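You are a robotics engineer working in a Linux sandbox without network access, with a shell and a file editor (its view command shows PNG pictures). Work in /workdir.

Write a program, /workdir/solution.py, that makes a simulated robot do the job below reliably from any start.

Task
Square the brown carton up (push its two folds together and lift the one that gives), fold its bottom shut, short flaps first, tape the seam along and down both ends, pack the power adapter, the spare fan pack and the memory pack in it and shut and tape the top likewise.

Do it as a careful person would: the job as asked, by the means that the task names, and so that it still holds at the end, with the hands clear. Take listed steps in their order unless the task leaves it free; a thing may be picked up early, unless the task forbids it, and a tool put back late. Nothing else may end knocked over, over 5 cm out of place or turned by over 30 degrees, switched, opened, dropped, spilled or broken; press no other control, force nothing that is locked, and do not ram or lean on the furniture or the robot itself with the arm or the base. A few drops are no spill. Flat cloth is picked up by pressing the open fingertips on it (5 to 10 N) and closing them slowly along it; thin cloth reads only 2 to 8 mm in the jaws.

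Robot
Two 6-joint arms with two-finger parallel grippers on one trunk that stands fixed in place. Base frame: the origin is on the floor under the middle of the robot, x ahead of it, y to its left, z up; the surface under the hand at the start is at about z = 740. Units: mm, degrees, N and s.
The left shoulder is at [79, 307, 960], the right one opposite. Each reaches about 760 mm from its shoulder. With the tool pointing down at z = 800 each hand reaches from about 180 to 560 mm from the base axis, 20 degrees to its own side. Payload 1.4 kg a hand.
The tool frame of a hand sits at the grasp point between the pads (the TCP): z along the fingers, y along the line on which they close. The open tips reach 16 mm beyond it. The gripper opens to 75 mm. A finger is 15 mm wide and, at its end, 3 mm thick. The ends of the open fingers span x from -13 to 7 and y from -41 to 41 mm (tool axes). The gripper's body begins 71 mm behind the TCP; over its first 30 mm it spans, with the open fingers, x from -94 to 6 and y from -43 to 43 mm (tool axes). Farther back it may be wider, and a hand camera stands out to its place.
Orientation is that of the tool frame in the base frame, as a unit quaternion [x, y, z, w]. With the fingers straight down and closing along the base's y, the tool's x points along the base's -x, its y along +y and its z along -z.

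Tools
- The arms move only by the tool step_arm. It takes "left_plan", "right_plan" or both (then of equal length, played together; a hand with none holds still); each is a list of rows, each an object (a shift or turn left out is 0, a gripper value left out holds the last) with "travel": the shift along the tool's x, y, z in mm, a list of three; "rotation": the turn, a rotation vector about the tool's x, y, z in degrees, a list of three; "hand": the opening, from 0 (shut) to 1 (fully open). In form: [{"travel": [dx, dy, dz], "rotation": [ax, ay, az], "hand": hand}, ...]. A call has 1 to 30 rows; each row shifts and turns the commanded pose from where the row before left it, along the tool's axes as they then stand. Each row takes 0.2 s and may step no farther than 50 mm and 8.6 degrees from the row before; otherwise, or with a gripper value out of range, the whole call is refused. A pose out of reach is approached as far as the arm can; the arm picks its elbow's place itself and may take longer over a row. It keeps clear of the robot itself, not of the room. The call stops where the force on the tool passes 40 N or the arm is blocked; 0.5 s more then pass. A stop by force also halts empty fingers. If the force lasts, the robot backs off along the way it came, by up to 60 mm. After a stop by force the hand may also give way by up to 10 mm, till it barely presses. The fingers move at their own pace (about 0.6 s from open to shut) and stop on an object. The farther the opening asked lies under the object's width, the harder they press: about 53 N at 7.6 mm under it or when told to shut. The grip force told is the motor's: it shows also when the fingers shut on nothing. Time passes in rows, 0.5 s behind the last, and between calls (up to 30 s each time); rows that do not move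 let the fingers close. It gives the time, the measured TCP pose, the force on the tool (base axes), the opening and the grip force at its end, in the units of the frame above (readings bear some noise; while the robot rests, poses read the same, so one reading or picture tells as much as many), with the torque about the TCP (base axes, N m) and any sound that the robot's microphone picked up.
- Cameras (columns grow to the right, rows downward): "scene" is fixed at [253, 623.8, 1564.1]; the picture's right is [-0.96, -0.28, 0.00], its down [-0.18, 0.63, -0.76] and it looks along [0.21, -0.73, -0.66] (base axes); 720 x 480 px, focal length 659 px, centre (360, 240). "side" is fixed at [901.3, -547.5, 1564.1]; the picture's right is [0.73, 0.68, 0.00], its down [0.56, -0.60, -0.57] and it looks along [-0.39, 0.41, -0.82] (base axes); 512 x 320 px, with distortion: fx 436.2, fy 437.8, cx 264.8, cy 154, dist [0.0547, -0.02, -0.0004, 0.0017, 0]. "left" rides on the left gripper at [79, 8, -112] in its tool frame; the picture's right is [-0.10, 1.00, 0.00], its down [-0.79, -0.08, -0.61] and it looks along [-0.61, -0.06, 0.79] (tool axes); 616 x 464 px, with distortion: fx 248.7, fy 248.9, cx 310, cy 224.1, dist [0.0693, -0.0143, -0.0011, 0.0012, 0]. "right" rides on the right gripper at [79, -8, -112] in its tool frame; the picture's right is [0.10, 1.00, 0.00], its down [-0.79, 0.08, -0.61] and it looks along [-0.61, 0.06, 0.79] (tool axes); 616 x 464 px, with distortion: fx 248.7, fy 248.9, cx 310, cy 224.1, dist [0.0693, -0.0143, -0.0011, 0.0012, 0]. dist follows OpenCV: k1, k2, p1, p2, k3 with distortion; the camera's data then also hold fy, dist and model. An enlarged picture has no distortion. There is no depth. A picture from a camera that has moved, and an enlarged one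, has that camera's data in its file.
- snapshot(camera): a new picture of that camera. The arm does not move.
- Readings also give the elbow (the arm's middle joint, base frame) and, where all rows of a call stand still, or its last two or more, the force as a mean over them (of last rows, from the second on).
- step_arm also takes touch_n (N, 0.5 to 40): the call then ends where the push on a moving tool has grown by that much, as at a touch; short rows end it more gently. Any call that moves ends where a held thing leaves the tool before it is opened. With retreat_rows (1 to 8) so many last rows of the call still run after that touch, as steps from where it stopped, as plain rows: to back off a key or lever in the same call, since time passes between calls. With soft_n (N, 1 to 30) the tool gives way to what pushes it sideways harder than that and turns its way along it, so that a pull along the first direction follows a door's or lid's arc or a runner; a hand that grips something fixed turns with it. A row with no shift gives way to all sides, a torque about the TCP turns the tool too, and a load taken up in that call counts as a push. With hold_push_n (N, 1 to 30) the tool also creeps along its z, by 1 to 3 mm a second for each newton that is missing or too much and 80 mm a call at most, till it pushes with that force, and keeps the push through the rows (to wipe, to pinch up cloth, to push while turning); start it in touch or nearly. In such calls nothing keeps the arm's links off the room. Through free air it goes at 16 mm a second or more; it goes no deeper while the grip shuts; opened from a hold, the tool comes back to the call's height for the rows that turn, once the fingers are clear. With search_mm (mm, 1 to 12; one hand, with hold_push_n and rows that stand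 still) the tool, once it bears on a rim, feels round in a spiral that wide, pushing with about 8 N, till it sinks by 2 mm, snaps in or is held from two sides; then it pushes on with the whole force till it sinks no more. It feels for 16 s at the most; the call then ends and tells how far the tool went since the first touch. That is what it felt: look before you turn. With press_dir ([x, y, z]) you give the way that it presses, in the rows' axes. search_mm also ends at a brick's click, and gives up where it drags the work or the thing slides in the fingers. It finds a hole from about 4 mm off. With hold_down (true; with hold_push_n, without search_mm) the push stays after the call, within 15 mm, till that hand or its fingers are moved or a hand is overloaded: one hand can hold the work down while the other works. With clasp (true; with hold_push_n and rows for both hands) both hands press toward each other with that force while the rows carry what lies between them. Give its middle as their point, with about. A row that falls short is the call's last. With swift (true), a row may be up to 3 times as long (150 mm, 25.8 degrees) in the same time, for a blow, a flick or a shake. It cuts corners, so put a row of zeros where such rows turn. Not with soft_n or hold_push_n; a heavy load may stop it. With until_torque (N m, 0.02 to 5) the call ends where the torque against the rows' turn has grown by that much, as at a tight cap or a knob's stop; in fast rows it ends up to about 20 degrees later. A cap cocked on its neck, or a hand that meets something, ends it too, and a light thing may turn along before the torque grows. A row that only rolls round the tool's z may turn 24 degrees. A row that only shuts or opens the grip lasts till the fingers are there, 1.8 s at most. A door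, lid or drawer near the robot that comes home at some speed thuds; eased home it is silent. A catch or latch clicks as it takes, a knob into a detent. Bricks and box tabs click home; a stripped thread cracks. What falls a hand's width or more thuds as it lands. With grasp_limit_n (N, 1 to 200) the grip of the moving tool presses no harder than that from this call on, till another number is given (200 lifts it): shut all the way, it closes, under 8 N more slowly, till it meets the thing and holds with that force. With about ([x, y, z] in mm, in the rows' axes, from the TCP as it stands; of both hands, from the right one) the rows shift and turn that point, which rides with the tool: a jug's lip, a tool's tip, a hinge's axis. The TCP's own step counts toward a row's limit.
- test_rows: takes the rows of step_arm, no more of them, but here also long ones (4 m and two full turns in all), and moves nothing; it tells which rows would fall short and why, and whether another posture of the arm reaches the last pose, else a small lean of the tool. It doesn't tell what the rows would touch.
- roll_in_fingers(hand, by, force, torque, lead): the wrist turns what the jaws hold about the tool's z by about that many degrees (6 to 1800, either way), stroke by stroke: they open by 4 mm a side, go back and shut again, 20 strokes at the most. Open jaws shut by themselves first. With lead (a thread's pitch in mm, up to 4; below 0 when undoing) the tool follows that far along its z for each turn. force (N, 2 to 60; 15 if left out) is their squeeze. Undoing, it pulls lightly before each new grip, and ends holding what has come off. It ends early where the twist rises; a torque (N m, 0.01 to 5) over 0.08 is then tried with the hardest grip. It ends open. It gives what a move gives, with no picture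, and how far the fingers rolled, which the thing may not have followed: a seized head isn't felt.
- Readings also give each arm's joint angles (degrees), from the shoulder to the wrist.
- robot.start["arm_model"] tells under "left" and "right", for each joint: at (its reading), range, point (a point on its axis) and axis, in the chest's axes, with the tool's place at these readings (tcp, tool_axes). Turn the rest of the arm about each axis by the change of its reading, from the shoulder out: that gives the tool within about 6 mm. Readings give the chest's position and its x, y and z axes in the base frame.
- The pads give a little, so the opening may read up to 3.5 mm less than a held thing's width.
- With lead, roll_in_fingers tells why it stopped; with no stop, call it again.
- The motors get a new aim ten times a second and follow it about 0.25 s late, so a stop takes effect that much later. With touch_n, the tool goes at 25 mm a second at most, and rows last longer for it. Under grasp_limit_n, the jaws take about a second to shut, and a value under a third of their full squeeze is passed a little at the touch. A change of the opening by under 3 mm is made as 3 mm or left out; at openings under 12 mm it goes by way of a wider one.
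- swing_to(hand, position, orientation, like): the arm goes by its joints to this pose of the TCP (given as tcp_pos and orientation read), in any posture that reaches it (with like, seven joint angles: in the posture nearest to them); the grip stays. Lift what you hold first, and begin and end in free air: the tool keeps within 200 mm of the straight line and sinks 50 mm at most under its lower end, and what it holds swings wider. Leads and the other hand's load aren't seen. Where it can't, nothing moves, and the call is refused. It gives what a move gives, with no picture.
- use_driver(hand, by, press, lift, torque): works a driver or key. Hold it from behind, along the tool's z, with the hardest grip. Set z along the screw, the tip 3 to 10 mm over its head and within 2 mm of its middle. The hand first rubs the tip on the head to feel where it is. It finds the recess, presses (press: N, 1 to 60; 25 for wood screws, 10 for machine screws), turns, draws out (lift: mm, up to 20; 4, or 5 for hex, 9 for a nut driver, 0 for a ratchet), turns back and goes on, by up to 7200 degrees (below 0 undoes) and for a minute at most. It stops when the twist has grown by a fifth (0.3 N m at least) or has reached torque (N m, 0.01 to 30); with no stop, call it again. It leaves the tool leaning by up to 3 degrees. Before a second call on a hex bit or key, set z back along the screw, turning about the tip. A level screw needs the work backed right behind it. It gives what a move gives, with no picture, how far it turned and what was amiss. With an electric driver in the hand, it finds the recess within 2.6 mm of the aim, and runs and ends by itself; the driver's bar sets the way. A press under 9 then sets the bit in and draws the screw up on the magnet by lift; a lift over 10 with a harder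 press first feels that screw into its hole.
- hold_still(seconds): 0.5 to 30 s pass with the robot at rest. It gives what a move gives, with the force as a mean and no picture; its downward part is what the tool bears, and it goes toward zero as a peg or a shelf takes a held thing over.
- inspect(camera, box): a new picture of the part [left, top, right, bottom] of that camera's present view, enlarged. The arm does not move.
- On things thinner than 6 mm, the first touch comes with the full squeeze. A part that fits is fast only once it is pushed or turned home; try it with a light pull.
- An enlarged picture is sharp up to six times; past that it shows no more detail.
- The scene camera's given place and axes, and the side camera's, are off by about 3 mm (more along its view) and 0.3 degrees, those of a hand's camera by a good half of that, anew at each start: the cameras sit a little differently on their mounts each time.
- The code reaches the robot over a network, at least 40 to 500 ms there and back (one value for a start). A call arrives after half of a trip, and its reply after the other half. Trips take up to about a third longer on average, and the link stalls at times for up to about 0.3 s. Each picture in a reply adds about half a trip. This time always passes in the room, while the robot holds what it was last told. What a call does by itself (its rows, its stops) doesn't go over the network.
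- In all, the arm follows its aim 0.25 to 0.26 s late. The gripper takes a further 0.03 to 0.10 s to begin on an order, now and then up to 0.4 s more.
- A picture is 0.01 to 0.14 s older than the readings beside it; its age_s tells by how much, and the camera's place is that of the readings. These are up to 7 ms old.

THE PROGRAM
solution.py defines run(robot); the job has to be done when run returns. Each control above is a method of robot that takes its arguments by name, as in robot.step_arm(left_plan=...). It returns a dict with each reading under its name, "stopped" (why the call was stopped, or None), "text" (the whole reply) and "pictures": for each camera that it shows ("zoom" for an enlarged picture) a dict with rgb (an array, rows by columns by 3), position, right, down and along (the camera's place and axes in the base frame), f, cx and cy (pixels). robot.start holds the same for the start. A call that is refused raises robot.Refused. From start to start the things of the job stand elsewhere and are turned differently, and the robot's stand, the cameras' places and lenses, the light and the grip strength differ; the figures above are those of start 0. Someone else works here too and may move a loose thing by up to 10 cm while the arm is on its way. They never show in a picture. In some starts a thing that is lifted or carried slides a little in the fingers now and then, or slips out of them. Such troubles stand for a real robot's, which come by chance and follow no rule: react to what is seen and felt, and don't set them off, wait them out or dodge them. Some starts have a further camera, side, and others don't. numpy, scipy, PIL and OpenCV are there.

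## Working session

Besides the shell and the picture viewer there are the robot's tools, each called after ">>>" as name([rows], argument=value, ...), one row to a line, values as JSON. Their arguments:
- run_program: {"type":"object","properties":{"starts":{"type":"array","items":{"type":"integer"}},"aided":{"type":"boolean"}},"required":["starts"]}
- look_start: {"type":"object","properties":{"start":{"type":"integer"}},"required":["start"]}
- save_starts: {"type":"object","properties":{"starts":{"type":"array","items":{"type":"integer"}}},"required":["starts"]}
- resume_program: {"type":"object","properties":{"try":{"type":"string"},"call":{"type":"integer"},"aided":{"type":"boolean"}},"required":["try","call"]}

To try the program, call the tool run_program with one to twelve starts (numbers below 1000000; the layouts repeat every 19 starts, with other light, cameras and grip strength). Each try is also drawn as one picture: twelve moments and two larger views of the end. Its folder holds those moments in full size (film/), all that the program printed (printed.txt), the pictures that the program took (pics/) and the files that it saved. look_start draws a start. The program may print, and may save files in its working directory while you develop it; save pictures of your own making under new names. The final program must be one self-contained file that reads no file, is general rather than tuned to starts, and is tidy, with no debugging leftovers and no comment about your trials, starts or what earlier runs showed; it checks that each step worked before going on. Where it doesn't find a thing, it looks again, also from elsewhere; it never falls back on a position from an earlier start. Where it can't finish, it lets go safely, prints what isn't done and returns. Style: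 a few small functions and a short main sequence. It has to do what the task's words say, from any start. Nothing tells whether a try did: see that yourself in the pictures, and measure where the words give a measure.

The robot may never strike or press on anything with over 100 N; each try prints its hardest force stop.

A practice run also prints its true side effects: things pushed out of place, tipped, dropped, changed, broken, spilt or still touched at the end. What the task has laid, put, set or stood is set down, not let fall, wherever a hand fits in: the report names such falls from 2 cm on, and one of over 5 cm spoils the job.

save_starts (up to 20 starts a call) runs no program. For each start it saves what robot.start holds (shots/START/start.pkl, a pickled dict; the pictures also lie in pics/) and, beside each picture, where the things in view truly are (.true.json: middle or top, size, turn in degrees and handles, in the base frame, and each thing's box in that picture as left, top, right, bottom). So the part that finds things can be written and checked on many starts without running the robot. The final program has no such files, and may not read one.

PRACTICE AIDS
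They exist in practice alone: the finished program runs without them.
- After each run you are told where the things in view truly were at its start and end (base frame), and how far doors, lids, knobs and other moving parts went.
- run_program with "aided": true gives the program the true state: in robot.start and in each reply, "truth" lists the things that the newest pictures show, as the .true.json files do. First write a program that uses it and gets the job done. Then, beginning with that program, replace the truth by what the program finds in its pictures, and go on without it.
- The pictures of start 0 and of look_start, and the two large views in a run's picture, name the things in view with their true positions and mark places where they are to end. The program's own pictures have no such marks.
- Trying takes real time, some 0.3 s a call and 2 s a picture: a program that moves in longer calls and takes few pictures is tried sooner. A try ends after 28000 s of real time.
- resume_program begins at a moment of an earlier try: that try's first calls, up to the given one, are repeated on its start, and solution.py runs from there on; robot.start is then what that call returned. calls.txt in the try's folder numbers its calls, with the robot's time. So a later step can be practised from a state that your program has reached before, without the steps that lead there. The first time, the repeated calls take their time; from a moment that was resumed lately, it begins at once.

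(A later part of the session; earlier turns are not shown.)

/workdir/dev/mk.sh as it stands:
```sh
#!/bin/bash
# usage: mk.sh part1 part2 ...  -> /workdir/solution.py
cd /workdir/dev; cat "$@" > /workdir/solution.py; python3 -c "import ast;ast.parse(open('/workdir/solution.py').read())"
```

View /workdir/v/a.png

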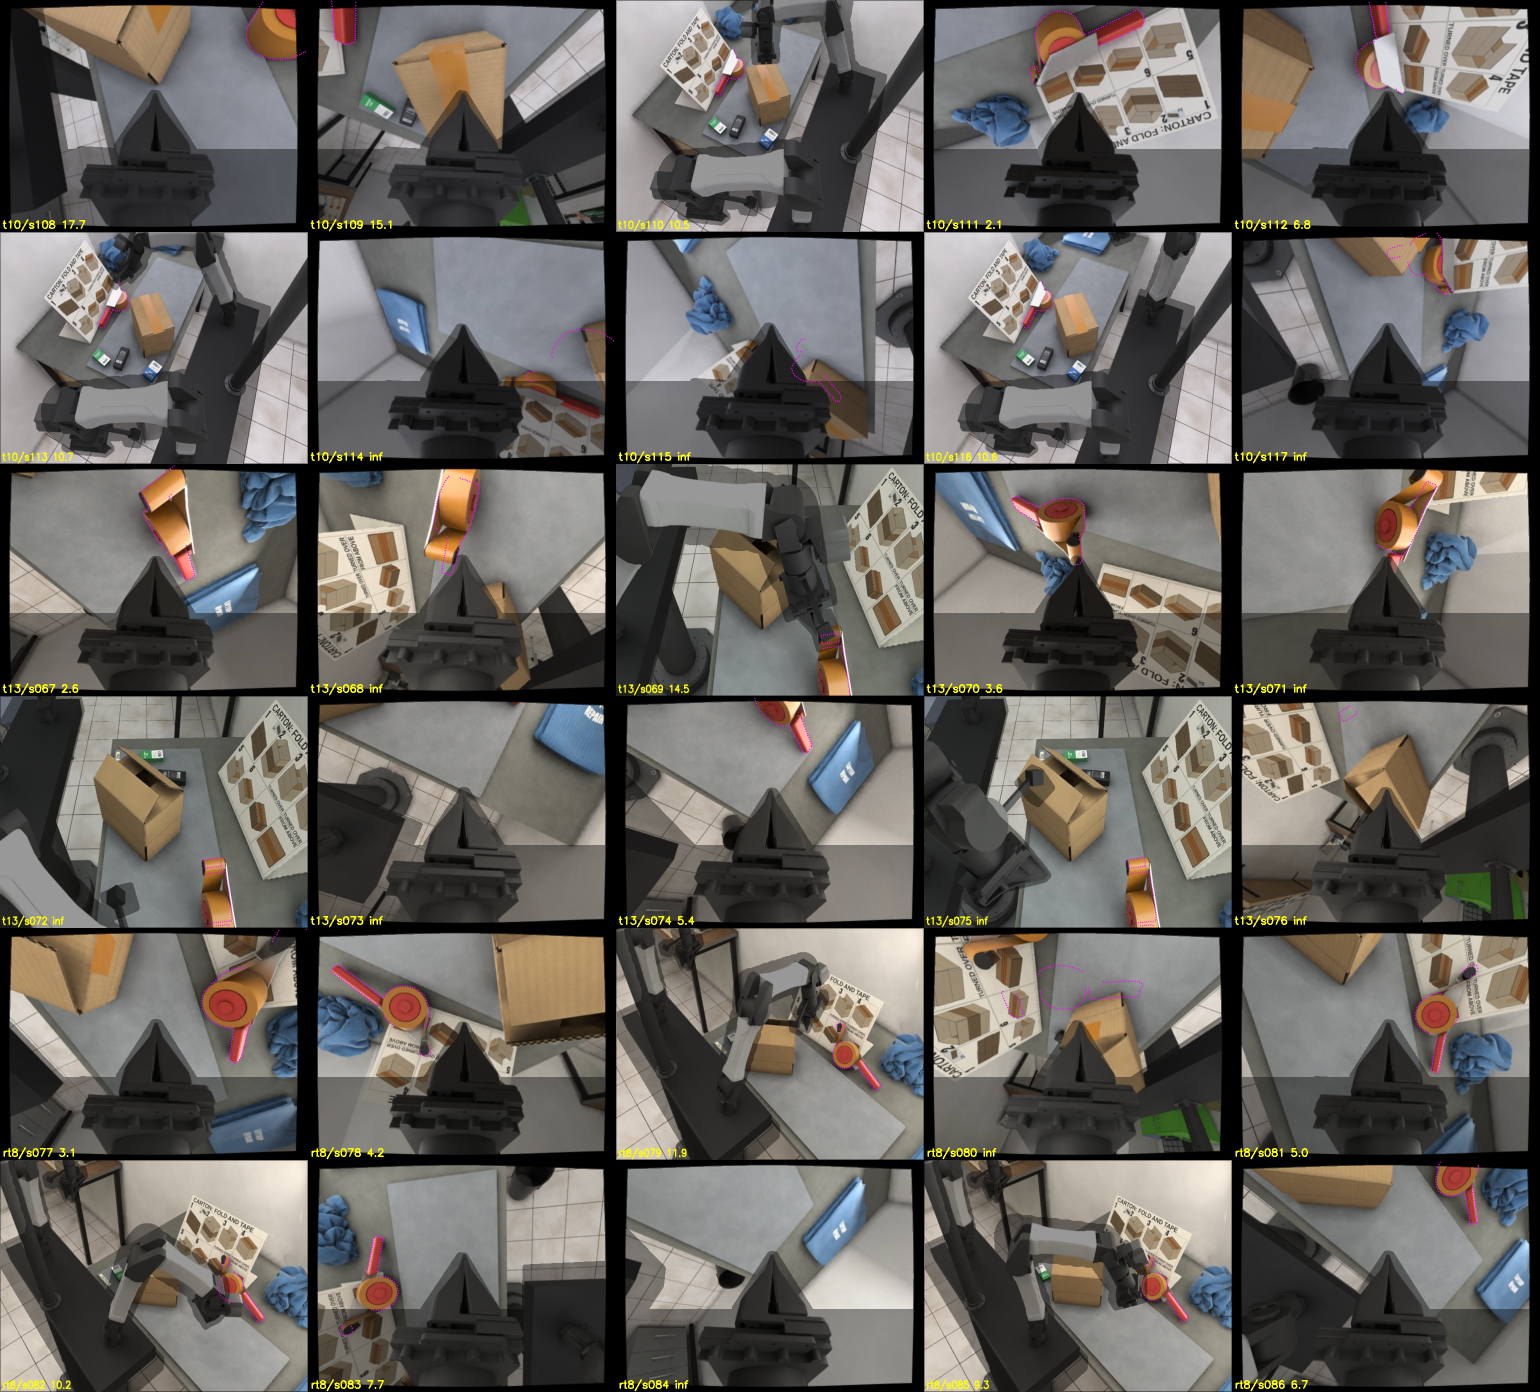

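```bash
cd /workdir && ls && wc -l src/* && cat mk.sh rep.sh log.sh && cat src/a_geo.py src/b_rig.py
```

```text
dev
ed.py
last.sh
log.sh
mk.sh
pics
pics.sh
rep.sh
runs
shots
solution.py
src
start0
tools_view.py
v
  207 src/a_geo.py
  212 src/b_rig.py
  390 src/c_vision.py
  134 src/d_cell.py
  154 src/e_look.py
  136 src/f_square.py
   69 src/f_turn.py
  110 src/g_flaps.py
  206 src/h_pack.py
  144 src/i_tape.py
   58 src/j_main.py
  146 src/z_dbg.py
 1966 total
#!/bin/bash
# mk.sh [extra.py]: final program, or with the debug part and an extra file
cd /workdir/src; cat [a-x]_*.py > /workdir/solution.py
if [ -n "$1" ]; then cat z_dbg.py /workdir/dev/$1 >> /workdir/solution.py; fi
python3 -c "import ast;ast.parse(open('/workdir/solution.py').read())"
#!/bin/bash
# rep.sh [run]: short report of all tries of a run
cd /workdir; r=${1:-$(ls runs | tail -1 | cut -d_ -f1)}
for d in runs/${r}_start*; do echo "== ${d#runs/} $(grep CHECKPOINT $d/log.txt | tail -1) | $(grep STATE $d/log.txt | tail -1)"
grep -E "TROUBLE|MOVED|Error|CHECKPOINT" $d/log.txt | awk '/CHECKPOINT/{c=$2;next}{print "   after " c ": " $0}' | cut -c1-190 | uniq -c | head -${N:-5}; done
#!/bin/bash
# log.sh [start]: log of the newest try (of that start)
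cd /workdir; cat $(ls -d runs/*start${1:-*} | tail -1)/log.txt
"""Squares a flat carton up, shuts and tapes its bottom, packs three things in it, and shuts and tapes its top.

Lengths are in mm, angles in degrees, forces in N. A pose is a 4 x 4 matrix in the base frame.
The carton's frame has X along the seam toward the robot's left, Y toward the front wall and Z toward the flaps in work.
"""
import collections
import contextlib
import heapq
import itertools
import math
import re

import cv2
import numpy as np
from scipy.spatial.distance import cdist
from scipy.spatial.transform import Rotation


class Trouble(Exception):
    """A step did not work."""


# ---------------------------------------------------------------- geometry

X, Y, Z = np.eye(3)
CORNERS = np.array(list(itertools.product((-1.0, 1.0), repeat=3)))


def sin(degrees):
    return np.sin(np.radians(degrees))


def cos(degrees):
    return np.cos(np.radians(degrees))


def angle(y, x):
    return np.degrees(np.arctan2(y, x))


def unit(v):
    return np.asarray(v, float) / np.linalg.norm(v)


def rot(axis, degrees):
    """Rotation about an axis; a stack of them for an array of angles."""
    K = np.cross(np.eye(3), unit(axis))
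    a = np.asarray(degrees, float)[..., None, None]
    return np.eye(3) + sin(a) * K + (1 - cos(a)) * (K @ K)


def rotvec(R):
    return Rotation.from_matrix(R).as_rotvec(degrees=True)


def from_rotvec(v):
    return Rotation.from_rotvec(np.array(v, float), degrees=True).as_matrix()


def pose(p=(0, 0, 0), R=np.eye(3)):
    T = np.zeros(np.broadcast_shapes(np.shape(p)[:-1], R.shape[:-2]) + (4, 4))
    T[..., :3, :3], T[..., :3, 3], T[..., 3, 3] = R, p, 1
    return T


def flat_pose(x, y, z, yaw):
    return pose(np.stack(np.broadcast_arrays(x, y, z), -1), rot(Z, yaw))


def heading(T):
    return angle(T[1, 0], T[0, 0])


def raised(T, height):
    return pose((0, 0, height)) @ T


def inv(T):
    return np.linalg.inv(T)


def apply(T, points):
    points = np.asarray(points, float)
    if points.ndim == 1:
        return T[..., :3, :3] @ points + T[..., :3, 3]
    return points @ np.swapaxes(T[..., :3, :3], -1, -2) + T[..., None, :3, 3]


def between(A, B, t):
    return pose(A[:3, 3] + t * (B[:3, 3] - A[:3, 3]), A[:3, :3] @ from_rotvec(t * rotvec(A[:3, :3].T @ B[:3, :3])))


def nudged(T, change):
    """T, shifted by change[:3] and turned about its own origin by change[3:6]."""
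    return pose(T[:3, 3] + change[:3], from_rotvec(change[3:6]) @ T[:3, :3])


def nudge_between(A, B):
    return np.r_[B[:3, 3] - A[:3, 3], rotvec(B[:3, :3] @ A[:3, :3].T)]


def aim(z, x):
    """Tool axes with the fingers along z and the camera's side as near to x as may be."""
    z = unit(z)
    x = unit(np.asarray(x, float) - z * np.dot(x, z))
    return np.column_stack([x, np.cross(z, x), z])


def tip_at(p, R):
    """Tool pose that puts the finger tips at p."""
    return pose(p, R) @ pose((0, 0, -16))


def block(low, high):
    return np.where(CORNERS < 0, low, high).astype(float)


def drum(x, y, radius, low, high, sides=24):
    a = np.arange(sides) * 360 / sides
    return np.array([(x + radius * cos(b), y + radius * sin(b), z) for b in a for z in (low, high)])


def box_around(T, points):
    """The box with the axes of T that holds these points of T's frame: its pose and half its size."""
    low, high = np.min(points, 0), np.max(points, 0)
    return T @ pose((low + high) / 2), (high - low) / 2


def box_gap(points, box):
    """Distance of points from a box, below zero inside it."""
    d = np.abs(apply(inv(box[0]), points)) - box[1]
    return np.linalg.norm(np.maximum(d, 0), axis=-1) + np.minimum(d.max(-1), 0)


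# ---------------------------------------------------------------- the arms

SIDE = {'left': 1.0, 'right': -1.0}
OTHER = {'left': 'right', 'right': 'left'}
LIMITS = np.array([[-148, 173], [-88, 118], [24, 175], [-88, 88], [2, 178], [-118, 118]], float)
STIFFNESS = np.array([80e3, 80e3, 80e3, 10e3, 10e3, 10e3])
LEVERS = np.array([7, 7, 6, 4, 3, 2])
NUDGES = np.array(list(itertools.product(range(-60, 61, 5), range(-60, 61, 5), range(-60, 61, 10))))
DOWN = aim(-Z, -X)
BEAM = block((-130, -480, 780), (160, 480, 850))
POLE = block((-110, -45, 780), (-15, 45, 1700))


def mount(hand):
    return np.array([60, 300 * SIDE[hand], 960])


def link_frames(hand, q):
    """Frames of the arm's links, from the shoulder to the tool, at joint angles q."""
    s, q = -SIDE[hand], np.moveaxis(q, -1, 0)
    T, frames = pose(mount(hand), rot(Z, s * q[0])), []
    for shift, axis, turn in (((20, 0, 0), Y, q[1]), ((0, 0, 264), Y, q[2]), ((-60, 0, 245), Y, q[3]),
                              ((0, 0, 74), X, s * (q[4] - 90)), ((0, 0, 35.3), Z, s * q[5]), ((44, 0, 131), Z, 0)):
        T = T @ pose(shift, rot(axis, turn))
        frames.append(T)
    return frames


def joints_for(hand, T):
    """Elbow-up joint angles for tool poses. Beyond the arm's length the elbow's angle falls below its limit."""
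    s = -SIDE[hand]
    w = np.moveaxis(apply(T, (-44, 0, -166.3)) - mount(hand), -1, 0)
    yaw = angle(w[1], w[0])
    R = rot(Z, -yaw) @ T[..., :3, :3]
    swing = -np.degrees(np.arcsin(np.clip(R[..., 1, 2], -1, 1)))
    pitch = (angle(R[..., 0, 2], R[..., 2, 2]) + 45) % 360 - 45
    r, z = np.hypot(w[0], w[1]) - 20 - 74 * sin(pitch), w[2] - 74 * cos(pitch)
    upper, fore = 264.0, math.hypot(60, 245)
    reach = (r * r + z * z - upper ** 2 - fore ** 2) / (2 * upper * fore)
    bend = np.degrees(np.arccos(np.clip(reach, -1, 1))) - 100 * np.maximum(reach - 1, 0)
    shoulder = angle(r, z) - angle(fore * sin(bend), upper + fore * cos(bend))
    elbow = bend + angle(60, 245)
    return np.stack([s * yaw, shoulder, elbow, pitch - shoulder - elbow, s * swing + 90, s * angle(R[..., 1, 0], R[..., 1, 1])], -1)


def joint_margin(q):
    return np.minimum(q - LIMITS[:, 0], LIMITS[:, 1] - q).min(-1)


def joint_torques(hand, q, point, force, torque=0.0):
    """Torques (N mm) at the joints from a force at a point of the tool."""
    s, f = -SIDE[hand], link_frames(hand, q)
    axes = [s * Z, f[0][:3, 1], f[1][:3, 1], f[2][:3, 1], s * f[3][:3, 0], s * f[4][:3, 2]]
    origins = [mount(hand)] + [T[:3, 3] for T in f[:5]]
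    return np.array([a @ (np.cross(point - o, force) + torque) for a, o in zip(axes, origins)])


def hand_parts(hand, width):
    """Corners of the convex parts of a hand in its tool frame: the fingers, the body and the camera."""
    w = width / 2
    finger = np.array([(-4, w, 16), (4, w, 16), (-4, w + 3, 16), (4, w + 3, 16), (-16, w, -5), (-16, w + 6, -5), (6, w + 8, -5),
                       (-45, w + 8, -30), (6, w + 15, -30), (-84, w, -64), (-84, w + 12, -64), (6, w, -64), (6, w + 26, -62)])
    camera = np.array([79, 8 * SIDE[hand], -112]) + 17 * CORNERS
    return [finger, finger * (1, -1, 1), block((-94, -48, -101), (6, 48, -66)), camera]


def arm_balls(hand, q, width, load=np.zeros((0, 3))):
    """Middles and radii of balls that cover the arm from the elbow on, with what the hand holds."""
    f = link_frames(hand, q)
    skin = np.vstack(hand_parts(hand, width) + [load, [(-44, y, z) for y in (-48, 48) for z in (-66, -101)], [(-94, 0, -85), (35, 0, -120)]])
    groups = ((f[5], skin, 0), (f[5], [(-44, 0, -125), (-44, 0, -165)], 38), (f[2], [(0, 0, 74), (0, 0, 37), (0, 0, 0)], 48),
              (f[1], [(-60, 0, z) for z in range(0, 220, 50)], 42))
    return np.concatenate([apply(T, p) for T, p, _ in groups], -2), np.concatenate([[r] * len(p) for _, p, r in groups])


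# ---------------------------------------------------------------- moving

class Arm:
    """One arm. Its poses are true ones: the errors of its readings, as far as the pictures have shown them, are taken off.

    The errors are the offsets of its joints (6), the lean (2) and shift (3) of its foot, and the seat of its camera (6)."""

    SPREAD = (0.6, 0.7, 0.6, 2.5, 1.2, 2.5, 0.4, 0.5, 3, 3, 3, 1.5, 1.5, 1.5, 0.2, 0.2, 0.2)
    PLAY = np.r_[0.15, 0.15, 0.15, 0.3, 0.3, 0.6, np.zeros(11)]

    def __init__(self, cell, name):
        self.cell, self.name = cell, name
        self.errors = np.r_[0, 1.0, 0.4, 0, 0, 0, 0, -1.1, np.zeros(9)]
        self.foot = self.foot_for(self.errors)
        self.held, self.hold, self.source, self.pressing = None, None, None, False
        self.was_told(self.reading)

    def foot_for(self, errors):
        home, lean = pose((340, 280 * SIDE[self.name], 960), DOWN), pose(R=from_rotvec((errors[6], errors[7], 0)))
        bent = lean @ link_frames(self.name, joints_for(self.name, home) + errors[:6])[-1]
        return pose(errors[8:11] + home[:3, 3] - bent[:3, 3]) @ lean

    def correct(self, change):
        self.errors = self.errors + change
        self.foot = self.foot_for(self.errors)

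    def camera(self, given, errors):
        """True pose of the hand's camera, from the one given with its picture."""
        tool = self.foot_for(errors) @ link_frames(self.name, self.q + errors[:6])[-1]
        return tool @ nudged(inv(self.reading) @ given, errors[11:])

    def joints(self, T):
        return joints_for(self.name, inv(self.foot) @ T) - self.errors[:6]

    def tool(self, q):
        return self.foot @ link_frames(self.name, q + self.errors[:6])[-1]

    @property
    def reading(self):
        last = self.cell.last
        return pose(last[self.name + '_tcp_pos'], Rotation.from_quat(last[self.name + '_orientation']).as_matrix())

    @property
    def q(self):
        return joints_for(self.name, self.reading)

    @property
    def place(self):
        return self.tool(self.q)

    @property
    def aim(self):
        return self.tool(self.order)

    @property
    def tip(self):
        return apply(self.place, (0, 0, 16))

    @property
    def width(self):
        return self.cell.last[self.name + '_gripper_width']

    @property
    def force(self):
        return np.array(self.cell.last[self.name + '_wrist_force'])

    @property
    def other(self):
        return self.cell.arms[OTHER[self.name]]

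    def give(self, q, force, point):
        """How far the soft joints give way to a force at a point of the tool."""
        at = apply(link_frames(self.name, q)[-1], point)
        return np.degrees(joint_torques(self.name, q, at, np.asarray(force, float)) / STIFFNESS)

    def sag(self, q):
        if self.held is None:
            return np.zeros(6)
        return self.give(q, -self.held.weight * Z, apply(inv(self.hold), self.held.middle))

    def pushing(self, T, force, point=(0, 0, 0)):
        """The aim with which the tool, held up at T, pushes with this force."""
        q = self.joints(T)
        return self.tool(q + self.give(q, force, point))

    def was_told(self, T):
        """Note the aim that the robot has for this arm, in terms of its readings."""
        q = joints_for(self.name, T)
        self.sent, self.order = T, q + self.sag(q)

    def aims(self, path):
        """The poses to tell the robot for a path of joint angles, beginning with the one that it has."""
        return np.array([self.sent] + [link_frames(self.name, q - self.sag(q))[-1] for q in path])

    def move(self, *poses, width=None, **options):
        self.cell.move({self: poses}, widths={self: width}, **options)

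    def stay(self, rows=3, width=None, **options):
        self.cell.play({self: np.tile(self.order, (rows, 1))}, {self: width}, **options)

    def go(self, T, width=None):
        """Go to T by a free way."""
        self.cell.play({self: paced(self, route(self, self.joints(T)))}, {self: width})

    def hold_down(self, force):
        self.pressing = True
        self.stay(15, hold_push_n=force, press_dir=(self.reading[:3, :3].T @ -Z).tolist(), hold_down=True)

    def lift_off(self, *poses):
        """Leave a hold_down. The robot has shifted the aim by itself; the force tells by how much."""
        wrench = np.r_[self.force, 1000 * np.array(self.cell.last[self.name + '_torque'])]
        bend = np.degrees(joint_torques(self.name, self.q, self.reading[:3, 3], wrench[:3], wrench[3:]) / STIFFNESS)
        self.was_told(link_frames(self.name, self.q - bend)[-1])
        self.pressing = False
        self.move(*poses)
        self.was_told(self.reading)

    def carry(self, thing, hold=None):
        """Take up a load, or none. What the robot was told stays as it is, so that the next move eases the weight on or off."""
        self.held, self.hold = thing, hold
        self.was_told(self.sent)

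    def lose_hold(self):
        """What the hand held has slipped out. It is believed to lie below, till it is looked for."""
        thing = self.held
        thing.fall(self.place @ inv(self.hold))
        thing.fallen = True
        self.carry(None)
        raise Trouble(f'the {thing.name} slipped out of the {self.name} hand')

    def balls(self, q, width=None):
        load = np.zeros((0, 3)) if self.held is None else apply(inv(self.hold), self.held.skin())
        middles, radii = arm_balls(self.name, q + self.errors[:6], self.width if width is None else width, load)
        return apply(self.foot, middles), radii

    def clearance(self, q, width=None, boxes=None):
        """Least distance from things, from the other arm and from its own upper arm, at these joint angles."""
        middles, radii = self.balls(q, width)
        others, their_radii = self.other.balls(self.other.q)
        gaps = [box_gap(middles, box) for box in (self.cell.obstacles() if boxes is None else boxes)]
        gaps.append((cdist(middles.reshape(-1, 3), others) - their_radii - 15).min(1).reshape(middles.shape[:-1]))
        for name, angles, top, radius in ((self.name, q, 150, 52), (self.other.name, self.other.q, 250, 72)):
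            upper = apply(link_frames(name, angles)[0], [(0, 0, z) for z in range(-50, top + 1, 50)])
            gaps.append(np.linalg.norm(middles[..., None, :] - upper[..., None, :, :], axis=-1).min(-1) - radius)
        return (np.min(gaps, 0) - radii).min(-1)

    def eased(self, T, point=(0, 0, 16), margin=12.0):
        """T, turned about a point of the tool as little as the reach asks."""
        if joint_margin(self.joints(T)) >= margin:
            return T
        choices = pose(apply(T, point), from_rotvec(NUDGES) @ T[:3, :3]) @ pose(-np.asarray(point, float))
        return choices[np.argmin(np.linalg.norm(NUDGES, axis=1) + 10 * np.maximum(margin - joint_margin(self.joints(choices)), 0))]


def route(arm, goal):
    """Corners of a way through the joint angles that keeps clear of things; an A* search that tests its edges late."""
    ends = np.array([arm.order, goal])
    lifted = [raised(T, up) @ pose((0, 0, -back)) for T in arm.tool(ends) for up, back in ((60, 0), (130, 0), (0, 70), (70, 70))]
    dice = arm.cell.dice
    spots = ends[0] + dice.random((500, 1)) * (goal - ends[0]) + dice.normal(size=(500, 6)) * (20, 25, 30, 30, 25, 30)
    spots = np.vstack([arm.joints(np.array(lifted)), spots])
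    spots = spots[joint_margin(spots) > 3]
    boxes = arm.cell.obstacles()
    spots = np.vstack([ends, spots[arm.clearance(spots, boxes=boxes) > 30][:70]])
    length, end_gaps = cdist(spots * LEVERS, spots * LEVERS), arm.clearance(ends, boxes=boxes)

    def lack(a, b):
        q = np.linspace(spots[a], spots[b], int(length[a, b] / 15) + 2)
        needed = np.minimum(28, (end_gaps - 2 + 0.15 * cdist(q * LEVERS, ends * LEVERS)).min(1))
        return np.maximum(needed - arm.clearance(q, boxes=boxes), 0).max()

    queue, done = [(0.0, 0.0, (0,), True)], set()
    while True:
        _, cost, way, tested = heapq.heappop(queue)
        if way[-1] in done:
            continue
        if not tested:
            cost += 40 * lack(*way[-2:])
            heapq.heappush(queue, (cost + length[way[-1], 1], cost, way, True))
        elif way[-1] != 1:
            done.add(way[-1])
            for k, leg in enumerate(length[way[-1]] + 20):
                heapq.heappush(queue, (cost + leg + length[k, 1], cost + leg, way + (k,), False))
        elif max(map(lack, way, way[1:])) > 20:
            raise Trouble(f'the {arm.name} hand has no free way')
        else:
            return spots[list(way)]


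def paced(arm, corners):
    """Joint angles, row by row, along a way, with a short halt at each corner."""
    path = []
    for a, b in zip(corners, corners[1:]):
        share = np.linspace(0, 1, 40)
        T = arm.tool(a + share[:, None] * (b - a))
        rows = np.r_[0, np.cumsum(rows_between(T[:-1], T[1:], *((32, 7) if arm.held is None else (20, 4.5))))]
        path += [a + s * (b - a) for s in np.interp(np.linspace(0, rows[-1], int(rows[-1]) + 2)[1:], rows, share)] + [b]


def rows_between(A, B, step, turn):
    gap = inv(A) @ B
    return np.maximum(np.linalg.norm(gap[..., :3, 3], axis=-1) / step, np.linalg.norm(rotvec(gap[..., :3, :3]), axis=-1) / turn)


def plan_for(aims, width):
    rows = [{'travel': step[:3, 3].tolist(), 'rotation': rotvec(step[:3, :3]).tolist()} for step in inv(aims[:-1]) @ aims[1:]]
    if width is not None:
        rows[0]['hand'] = float(np.clip(width / 75, 0, 1))
    return rows
```

```bash
cd /workdir && cat src/c_vision.py
```

```text
# ---------------------------------------------------------------- pictures

class SceneCamera:
    name, SPREAD, PLAY = 'scene', (3, 3, 4, 0.3, 0.3, 0.3), np.full(6, 0.03)

    def __init__(self):
        self.errors = np.zeros(6)

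    def correct(self, change):
        self.errors = self.errors + change

    @staticmethod
    def camera(given, errors):
        return nudged(given, errors)


class View:
    """A picture without lens distortion, and which of its pixels are free of the robot and of other things."""

    def __init__(self, eye, picture):
        axes = np.column_stack([picture['right'], picture['down'], picture['along']])
        self.eye, self.given = eye, pose(picture['position'], Rotation.from_matrix(axes).as_matrix())
        self.place = eye.camera(self.given, eye.errors)
        self.f = np.array([picture['f'], picture.get('fy', picture['f'])], float)
        self.centre = np.array([picture['cx'], picture['cy']]) - 0.5
        height, width = picture['rgb'].shape[:2]
        K = np.array([[self.f[0], 0, self.centre[0]], [0, self.f[1], self.centre[1]], [0, 0, 1]])
        u, v = cv2.initUndistortRectifyMap(K, np.array(picture.get('dist', np.zeros(5))), None, K, (width, height), cv2.CV_32FC1)
        self.rgb = cv2.GaussianBlur(cv2.remap(picture['rgb'].astype(np.float32), u, v, cv2.INTER_LINEAR), (0, 0), 0.7)
        self.inside = ((u > 1) & (v > 1) & (u < width - 2) & (v < height - 2)).astype(np.float32)
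        self.free, self.ground = self.inside.copy(), np.median(self.rgb, (0, 1))

    def pixels(self, local):
        return local[..., :2] / np.maximum(local[..., 2:], 5.0) * self.f + self.centre

    def project(self, points):
        return self.pixels(apply(inv(self.place), points))

    def hide(self, corners, spread):
        """Mark what a convex thing covers as not seen."""
        local = apply(inv(self.place), corners)
        if local[:, 2].max() > 20:
            hull = cv2.convexHull(np.clip(self.pixels(local), -5000, 5000).astype(np.int32))
            cv2.fillConvexPoly(self.free, hull, 0)
            cv2.polylines(self.free, [hull], True, 0, 2 * spread + 1)

    def hide_arm(self, arm):
        for part in hand_parts(arm.name, arm.width)[:3 if arm is self.eye else 4]:
            self.hide(apply(arm.place, part), 5)
        frames = link_frames(arm.name, arm.q)
        spine = [mount(arm.name), *(apply(frames[k], p) for k, p in ((0, (0, 0, 0)), (1, (0, 0, 0)), (1, (-60, 0, 0)), (2, (0, 0, 0)),
                                                                     (3, (0, 0, 0)), (5, (-44, 0, -135))))]
        for a, b in zip(spine, spine[1:]):
            for middle in apply(inv(self.place), np.linspace(a, b, 8)):
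                if middle[2] > 40 and arm is not self.eye:
                    cv2.circle(self.free, np.int32(self.pixels(middle)).tolist(), int(58 * self.f[0] / middle[2]), 0, -1)
        if arm is self.eye:
            self.free[int(self.centre[1] + 0.3 * self.f[1]):] = 0

    def tint(self):
        """Logarithms of red, green and blue against the board's."""
        return np.moveaxis(np.log((self.rgb + 8) / (self.ground + 8)).astype(np.float32), -1, 0)


def sample(image, pixels):
    flat = np.asarray(pixels, np.float32).reshape(-1, pixels.shape[-2], 2)
    return cv2.remap(image, flat[..., 0], flat[..., 1], cv2.INTER_LINEAR).reshape(pixels.shape[:-1] + image.shape[2:])


def commonest(colours):
    logs = np.log(colours + 8)
    logs -= 0.8 * logs.mean(1, keepdims=True)
    alike = cdist(logs, logs) < 0.06
    return np.median(colours[alike[alike.sum(1).argmax()]], 0)


def ramp(value, low, high):
    return np.clip((value - low) / (high - low), 0, 1).astype(np.float32)


# Each of these gives how much each pixel looks like a part of the thing, and how much like that thing alone.

def carton_colours(view):
    r, _, b = np.moveaxis(view.rgb, -1, 0)
    brown = ramp((r - b) / (r + b + 12), -0.04, 0.3)
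    return brown, brown


def gun_colours(view):
    r, g, _ = np.moveaxis(view.rgb, -1, 0)
    return carton_colours(view)[0], ramp((r - g) / (r + g + 12), 0.17, 0.3)


def board_colours(view):
    _, g, b = view.tint()
    grey = ramp(b + 3 * (b - g), -0.8, 0.25)
    return grey, 0.25 * grey


def black_colours(view):
    r, g, b = view.tint()
    dark = ramp(-np.maximum(np.maximum(r, g), b), 0.15, 1.0)
    return dark, dark


def printed_colours(view, ink):
    r, g, b = view.tint()
    return np.maximum(ink, np.maximum(ramp(r + g + b, 0.2, 1.4), ramp(r - b, 0.04, 0.25))), ink


def blue_colours(view):
    r, g, b = view.tint()
    return printed_colours(view, ramp(np.minimum(b - r, 2.5 * (b - g)), 0.1, 0.6))


def green_colours(view):
    r, g, b = view.tint()
    return printed_colours(view, ramp(np.minimum(g - r, g - b), 0.05, 0.3))


def outline(view, parts, outlined=None, spacing=3.5):
    """Points on the outline of convex parts (corners in the camera's frame), as shares between two corners, with outward normals.

    Parts after the first outlined ones only hide these."""
    hulls, ends, shares, normals, first = [], [np.zeros((0, 2), int)], [np.zeros(0)], [np.zeros((0, 2))], 0
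    for corners in parts:
        if corners[:, 2].min() > 15:
            pixels = view.pixels(corners)
            order = cv2.convexHull(pixels.astype(np.float32), returnPoints=False)[:, 0]
            sides = np.roll(pixels[order], -1, 0) - pixels[order]
            lengths = np.linalg.norm(sides, axis=1) + 1e-9
            outward = sides[:, ::-1] * (1, -1) / lengths[:, None]
            run = np.r_[0, np.cumsum(np.minimum(lengths, 600))]
            at = np.arange(spacing / 2, run[-1], spacing)
            k = np.searchsorted(run, at) - 1
            hulls.append((outward, (pixels[order] * outward).sum(1), first + len(corners)))
            ends.append(first + np.c_[order[k], np.roll(order, -1)[k]])
            shares.append((at - run[k]) / np.diff(run)[k])
            normals.append(outward[k])
        first += len(corners)
    ends, shares, normals = np.vstack(ends), np.concatenate(shares)[:, None], np.vstack(normals)
    pixels = outline_pixels(view, parts, ends, shares)
    keep = (pixels > 2).all(1) & (pixels < np.array(view.free.shape[::-1]) - 3).all(1) & (ends[:, 0] < sum(map(len, parts[:outlined])))
    for (outward, limits, last), out in itertools.product(hulls, (0.3, 2.0, 5.0)):
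        keep &= ((pixels + out * normals) @ outward.T - limits).max(1) > 0.6 * (ends[:, 0] >= last)
    return ends[keep], shares[keep], normals[keep]


def outline_pixels(view, parts, ends, shares):
    corners = np.vstack(parts)
    return view.pixels(corners[ends[:, 0]] * (1 - shares) + corners[ends[:, 1]] * shares)


def edges_near(view, likeness, pixels, normals, reach):
    """Along each normal: how far off the thing's edge is, and how clear it is (below 0 where it is hidden)."""
    steps = np.arange(-reach - 4, reach + 4.1, 0.5)
    lines = pixels[:, None] + steps[:, None] * normals[:, None]
    kernel = np.r_[np.linspace(0.5, 1, 8), 0, -np.linspace(1, 0.5, 8)][None] / 6
    drop = cv2.filter2D(sample(likeness, lines), -1, kernel)[:, 8:-8]
    clear = cv2.erode(sample(view.free, lines), np.ones((1, 13)))[:, 8:-8] > 0.99
    steps = steps[8:-8]
    peaks = clear & (drop >= np.roll(drop, 1, 1)) & (drop >= np.roll(drop, -1, 1))
    peaks[:, [0, -1]] = False
    score = np.where(peaks, drop * (1 - 0.5 * (steps / reach) ** 2), 0)
    best = np.clip(score.argmax(1), 1, len(steps) - 2)
    a, b, c = (drop[np.arange(len(best)), best + k] for k in (-1, 0, 1))
    offset = steps[best] + np.clip(0.25 * (a - c) / np.minimum(a - 2 * b + c, -1e-6), -0.25, 0.25)
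    return offset, np.where(clear[:, len(steps) // 2], np.where(score.max(1) > 0, b, 0), -1)


Fit = collections.namedtuple('Fit', 'change covariance share count')


def fit_outline(view, thing, shape, expected):
    """Find the change x, of expected covariance, at which the parts shape(x) match the picture."""
    likeness, prior, x = thing.colours(view)[0], inv(expected), np.zeros(len(expected))
    for reach in (28, 22, 16, 12, 9, 6, 4, 4):
        parts = shape(x)
        ends, shares, normals = outline(view, parts, thing.outlined)
        if len(ends) < 8:
            return Fit(x, expected, 0.0, 0)
        pixels = outline_pixels(view, parts, ends, shares)
        J = np.column_stack([((outline_pixels(view, shape(x + 0.05 * e), ends, shares) - pixels) * normals).sum(1) / 0.05
                             for e in np.eye(len(x))])
        offset, clearness = edges_near(view, likeness, pixels, normals, reach)
        trust, step = ramp(clearness, 0.1, 0.4), np.zeros(len(x))
        for scale in reach * np.array([0.6, 0.4, 0.3, 0.2, 0.2]):
            miss = offset - J @ step
            weight = trust / (1 + (miss / scale) ** 2) ** 2 / (1.3 + 0.35 * reach) ** 2
            information = J.T @ (J * weight[:, None]) + prior
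            step = np.linalg.solve(information, J.T @ (weight * offset) - prior @ x)
        x = x + step
    count = int(((np.abs(miss) < 2.0) & (trust > 0.3)).sum())
    return Fit(x, inv(information), count / max((clearness >= 0).sum(), 1), count)


def likely_places(view, thing, middle, values, reach, cell_size=4):
    """The best few places for a thing: its outline is slid over the picture as that falls on the level of its middle."""
    likeness, mark = thing.colours(view)
    steps = np.arange(-reach - thing.radius - 30, reach + thing.radius + 30, cell_size)
    grid = middle[:3, 3] + np.stack(np.broadcast_arrays(steps[None], steps[:, None], 0), -1)
    pixels = view.project(grid)
    free = sample(view.free, pixels) * (apply(inv(view.place), grid)[..., 2] > 30)
    evidence, marked = ((sample(image, pixels) * free).astype(np.float32) for image in (likeness - 0.5, mark))
    distance = np.linalg.norm(grid - middle[:3, 3], axis=-1)
    allowed = thing.cell.on_board(grid, -130 if thing.fallen else -30) & (distance < reach)
    turns, scores = [nudged(middle, np.r_[np.zeros(5), yaw]) for yaw in thing.yaws], []
    for T in turns:
        stamp = np.zeros((int(2 * thing.radius + 120) // cell_size | 1,) * 2, np.float32)
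        for part in thing.parts(values)[:thing.outlined]:
            rays = apply(T, part) - view.place[:3, 3]
            shadow = view.place[:3, 3] + rays * (middle[2, 3] - view.place[2, 3]) / np.minimum(rays[:, 2:], -20) - middle[:3, 3]
            cv2.fillConvexPoly(stamp, cv2.convexHull(np.int32(np.round(shadow[:, :2] / cell_size + len(stamp) // 2))), 1)
        inner, outer = stamp - cv2.erode(stamp, np.ones((7, 7))), cv2.dilate(stamp, np.ones((7, 7))) - stamp
        edged = cv2.filter2D(evidence, -1, inner / inner.sum() - outer / outer.sum(), borderType=0)
        filled = cv2.filter2D(marked, -1, stamp / stamp.sum(), borderType=0)
        scores.append(np.where(allowed & (filled > 0.08), edged + filled - 0.03 * distance / reach, -1))
    scores, places = np.array(scores), []
    while len(places) < 4 and scores.max() > 0.15:
        k, row, column = np.unravel_index(scores.argmax(), scores.shape)
        places.append(pose(grid[row, column], turns[k][:3, :3]))
        scores[max(k - 1, 0):k + 2, max(row - 6, 0):row + 7, max(column - 6, 0):column + 7] = -1
    return places


# ---------------------------------------------------------------- the things

TOP = 748.0
FOUND = np.array([20, 20, 0.7, 0.4, 0.4, 10])
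ROLLER = np.array([141.5, -50.5, 0])
LYING = np.array([[0, 0, -1.0], [1, 0, 0], [0, -1, 0]])


def lying_at(thing, x, y, yaw=0.0, tilt=np.eye(3)):
    """The pose of a thing that rests on the board."""
    return flat_pose(x, y, TOP - (np.vstack(thing.parts()) @ tilt[2]).min(), yaw) @ pose(R=tilt)


class Thing:
    """A thing with the corners of its convex parts in its own frame. Its place is None while it is not known.

    Its guesses are other pairs of place and values that it may have, till a view tells them apart."""

    outlined = None

    def __init__(self, cell, name, colours, shape, yaws, weight=0.0, middle=(0, 0, 0)):
        self.cell, self.name, self.colours, self.shape, self.yaws = cell, name, colours, shape, yaws
        self.weight, self.middle = weight, middle
        self.place, self.values, self.guesses, self.fallen = None, np.zeros(0), [], False

    def parts(self, values=None):
        return self.shape

    def skin(self, values=None):
        return np.vstack([part[::len(part) // 20 * 2 + 1] for part in self.parts(values)])

    @property
    def radius(self):
        return np.linalg.norm(self.skin(), axis=1).max()

    def box(self):
        return box_around(self.place, self.skin())

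    def matches(self, fit):
        return fit.share > {self.cell.board: 0.55, self.cell.gun: 0.63}.get(self, 0.7) and fit.count > 22

    def offset(self, place, values):
        """How far a guess lies from what is believed."""
        return cdist(apply(place, self.skin(values)), apply(self.place, self.skin())).min(1).max()

    def expect(self, spread, *guesses):
        (self.place, self.values), *self.guesses = guesses
        self.cell.belief.reset(self, spread)

    def fall(self, place):
        self.expect(FOUND, (lying_at(self, *place[:2, 3], heading(place)), self.values))

    def correct(self, change):
        if self.place is not None:
            self.place, self.values = nudged(self.place, change), self.values + change[6:]


class Gun(Thing):
    """Its x runs from the handle to the nose and its z along the reel's hub. Its parts are reel, roller, handle and the plate under them,
    which only hides the others."""

    outlined = 3
    RESTS = (np.eye(3), rot(X, 180), rot(Y, -21) @ rot(X, -90), rot(Y, -6) @ rot(X, 90), rot(Y, -12) @ rot(X, -50), rot(Y, -12) @ rot(X, -130))

    def __init__(self, cell):
        handle = np.vstack([block((-152, -29, -13), (-23, -7, 14)), block((-152, -26, -16), (-23, -10, 17))])
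        plate = np.array([(x, y, z) for x, y in ((-40, -40), (-40, 14), (72, 14), (150, -50), (143, -60)) for z in (-29, -27)])
        shape = [drum(36, 9, 54, -24, 26), drum(*ROLLER[:2], 12, -24, 24, 8), handle, plate]
        super().__init__(cell, 'tape gun', gun_colours, shape, range(0, 360, 12), 5.2, (20, -5, -3))

    def fall(self, place):
        """It may lie on either side, stand on either edge or lean on something."""
        self.expect((20, 20, 7, 11, 11, 10), *[(lying_at(self, *place[:2, 3], heading(place), R), self.values) for R in self.RESTS])


class Carton(Thing):
    """Its values are the skew (0 when square) and the angles of the flaps: left, right, front, back at +Z, then at -Z."""

    def __init__(self, cell):
        super().__init__(cell, 'carton', carton_colours, None, range(-36, 37, 6))
        self.values = np.r_[88.0, np.zeros(8)]

    @property
    def lies(self):
        return abs(self.place[2, 2]) < 0.5

    @property
    def floored(self):
        """Whether the flaps at -Z are shut."""
        return min(self.values[7:]) > 60

    @property
    def depth(self):
        return 47 if self.floored else 121

    def fall(self, place):
        """It may stand or lie now, and be skewed."""
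        x, y, yaw, skews = *place[:2, 3], heading(place), (0,) if self.floored else (3, 20, 45, 88)
        guesses = [(flat_pose(x, y, TOP + self.depth, yaw), skew) for skew in skews[:2]]
        guesses += [(flat_pose(x, y, TOP + 3.5 + 75 * cos(skew), yaw - 90) @ pose(R=LYING), skew) for skew in skews]
        self.expect(np.r_[20, 20, 3, 1, 1, 10, 8, np.full(8, 5.0)], *[(T, np.r_[skew, self.values[1:]]) for T, skew in guesses])

    def parts(self, values=None):
        skew, *flaps = self.values if values is None else values
        across, parts = np.array([sin(skew), cos(skew), 0]), []
        for k, (middle, way, length, height) in enumerate(((110 * X, across, 75, 41.5), (-110 * X, -across, 75, 41.5),
                                                           (75 * across, -X, 110, 45.5), (-75 * across, X, 110, 45.5))):
            out = np.array([way[1], -way[0], 0])
            middle = middle + 1.75 * out
            parts.append(middle + CORNERS @ np.array([length * way, 1.75 * out, height * Z]))
            for up, fold in ((Z, flaps[k]), (-Z, flaps[k + 4])):
                along, face = cos(fold) * up - sin(fold) * out, cos(fold) * out + sin(fold) * up
                parts.append(middle + height * up + 38 * along + CORNERS @ np.array([(length - 2) * way, 1.75 * face, 38 * along]))
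        return parts


class Belief:
    """A Kalman filter over the errors of arms and cameras and the places of things."""

    def __init__(self):
        self.spans, self.covariance = {}, np.zeros((0, 0))

    def reset(self, item, spread):
        if item not in self.spans:
            self.spans[item] = len(self.covariance) + np.arange(len(spread))
            self.covariance = np.pad(self.covariance, (0, len(spread)))
        self.covariance[self.spans[item]] = self.covariance[:, self.spans[item]] = 0
        self.loosen(item, spread)

    def loosen(self, item, spread):
        span = self.spans[item][:len(spread)]
        self.covariance[span, span] += np.square(spread)

    def link(self, view, thing, place):
        """How a thing's look in a picture hangs on all that is estimated, and the covariance to expect of that look."""
        eye = view.eye
        J = np.column_stack([nudge_between(place, view.place @ inv(eye.camera(view.given, eye.errors + 0.01 * e)) @ place) / 0.01
                             for e in np.eye(len(eye.errors))])
        A = np.zeros((len(self.spans[thing]), len(self.covariance)))
        A[:, self.spans[thing]], A[:6, self.spans[eye]] = np.eye(len(A)), J
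        expected = A @ self.covariance @ A.T + 1e-4 * np.eye(len(A))
        expected[:6, :6] += J * eye.PLAY ** 2 @ J.T
        return A, expected

    def fit(self, view, thing, place, values):
        def shape(x):
            T = inv(view.place) @ nudged(place, x)
            return [apply(T, part) for part in thing.parts(values + x[6:])]
        return fit_outline(view, thing, shape, self.link(view, thing, place)[1])

    def best_fits(self, view, thing, guesses):
        """Fit, place and values of each guess that matches a view about as well as any, in the order given."""
        fits = [(self.fit(view, thing, *guess), *guess) for guess in guesses]
        scores = [thing.matches(fit) * fit.share ** 3 * fit.count for fit, *_ in fits]
        return [fit for fit, score in zip(fits, scores) if score > 0.85 * max(scores)]

    def update(self, view, thing, fit):
        A, expected = self.link(view, thing, thing.place)
        gain = self.covariance @ A.T @ inv(expected)
        self.covariance -= gain @ (expected - fit.covariance) @ gain.T
        for item, span in self.spans.items():
            item.correct(gain[span] @ fit.change)
        view.place = view.eye.camera(view.given, view.eye.errors)
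```

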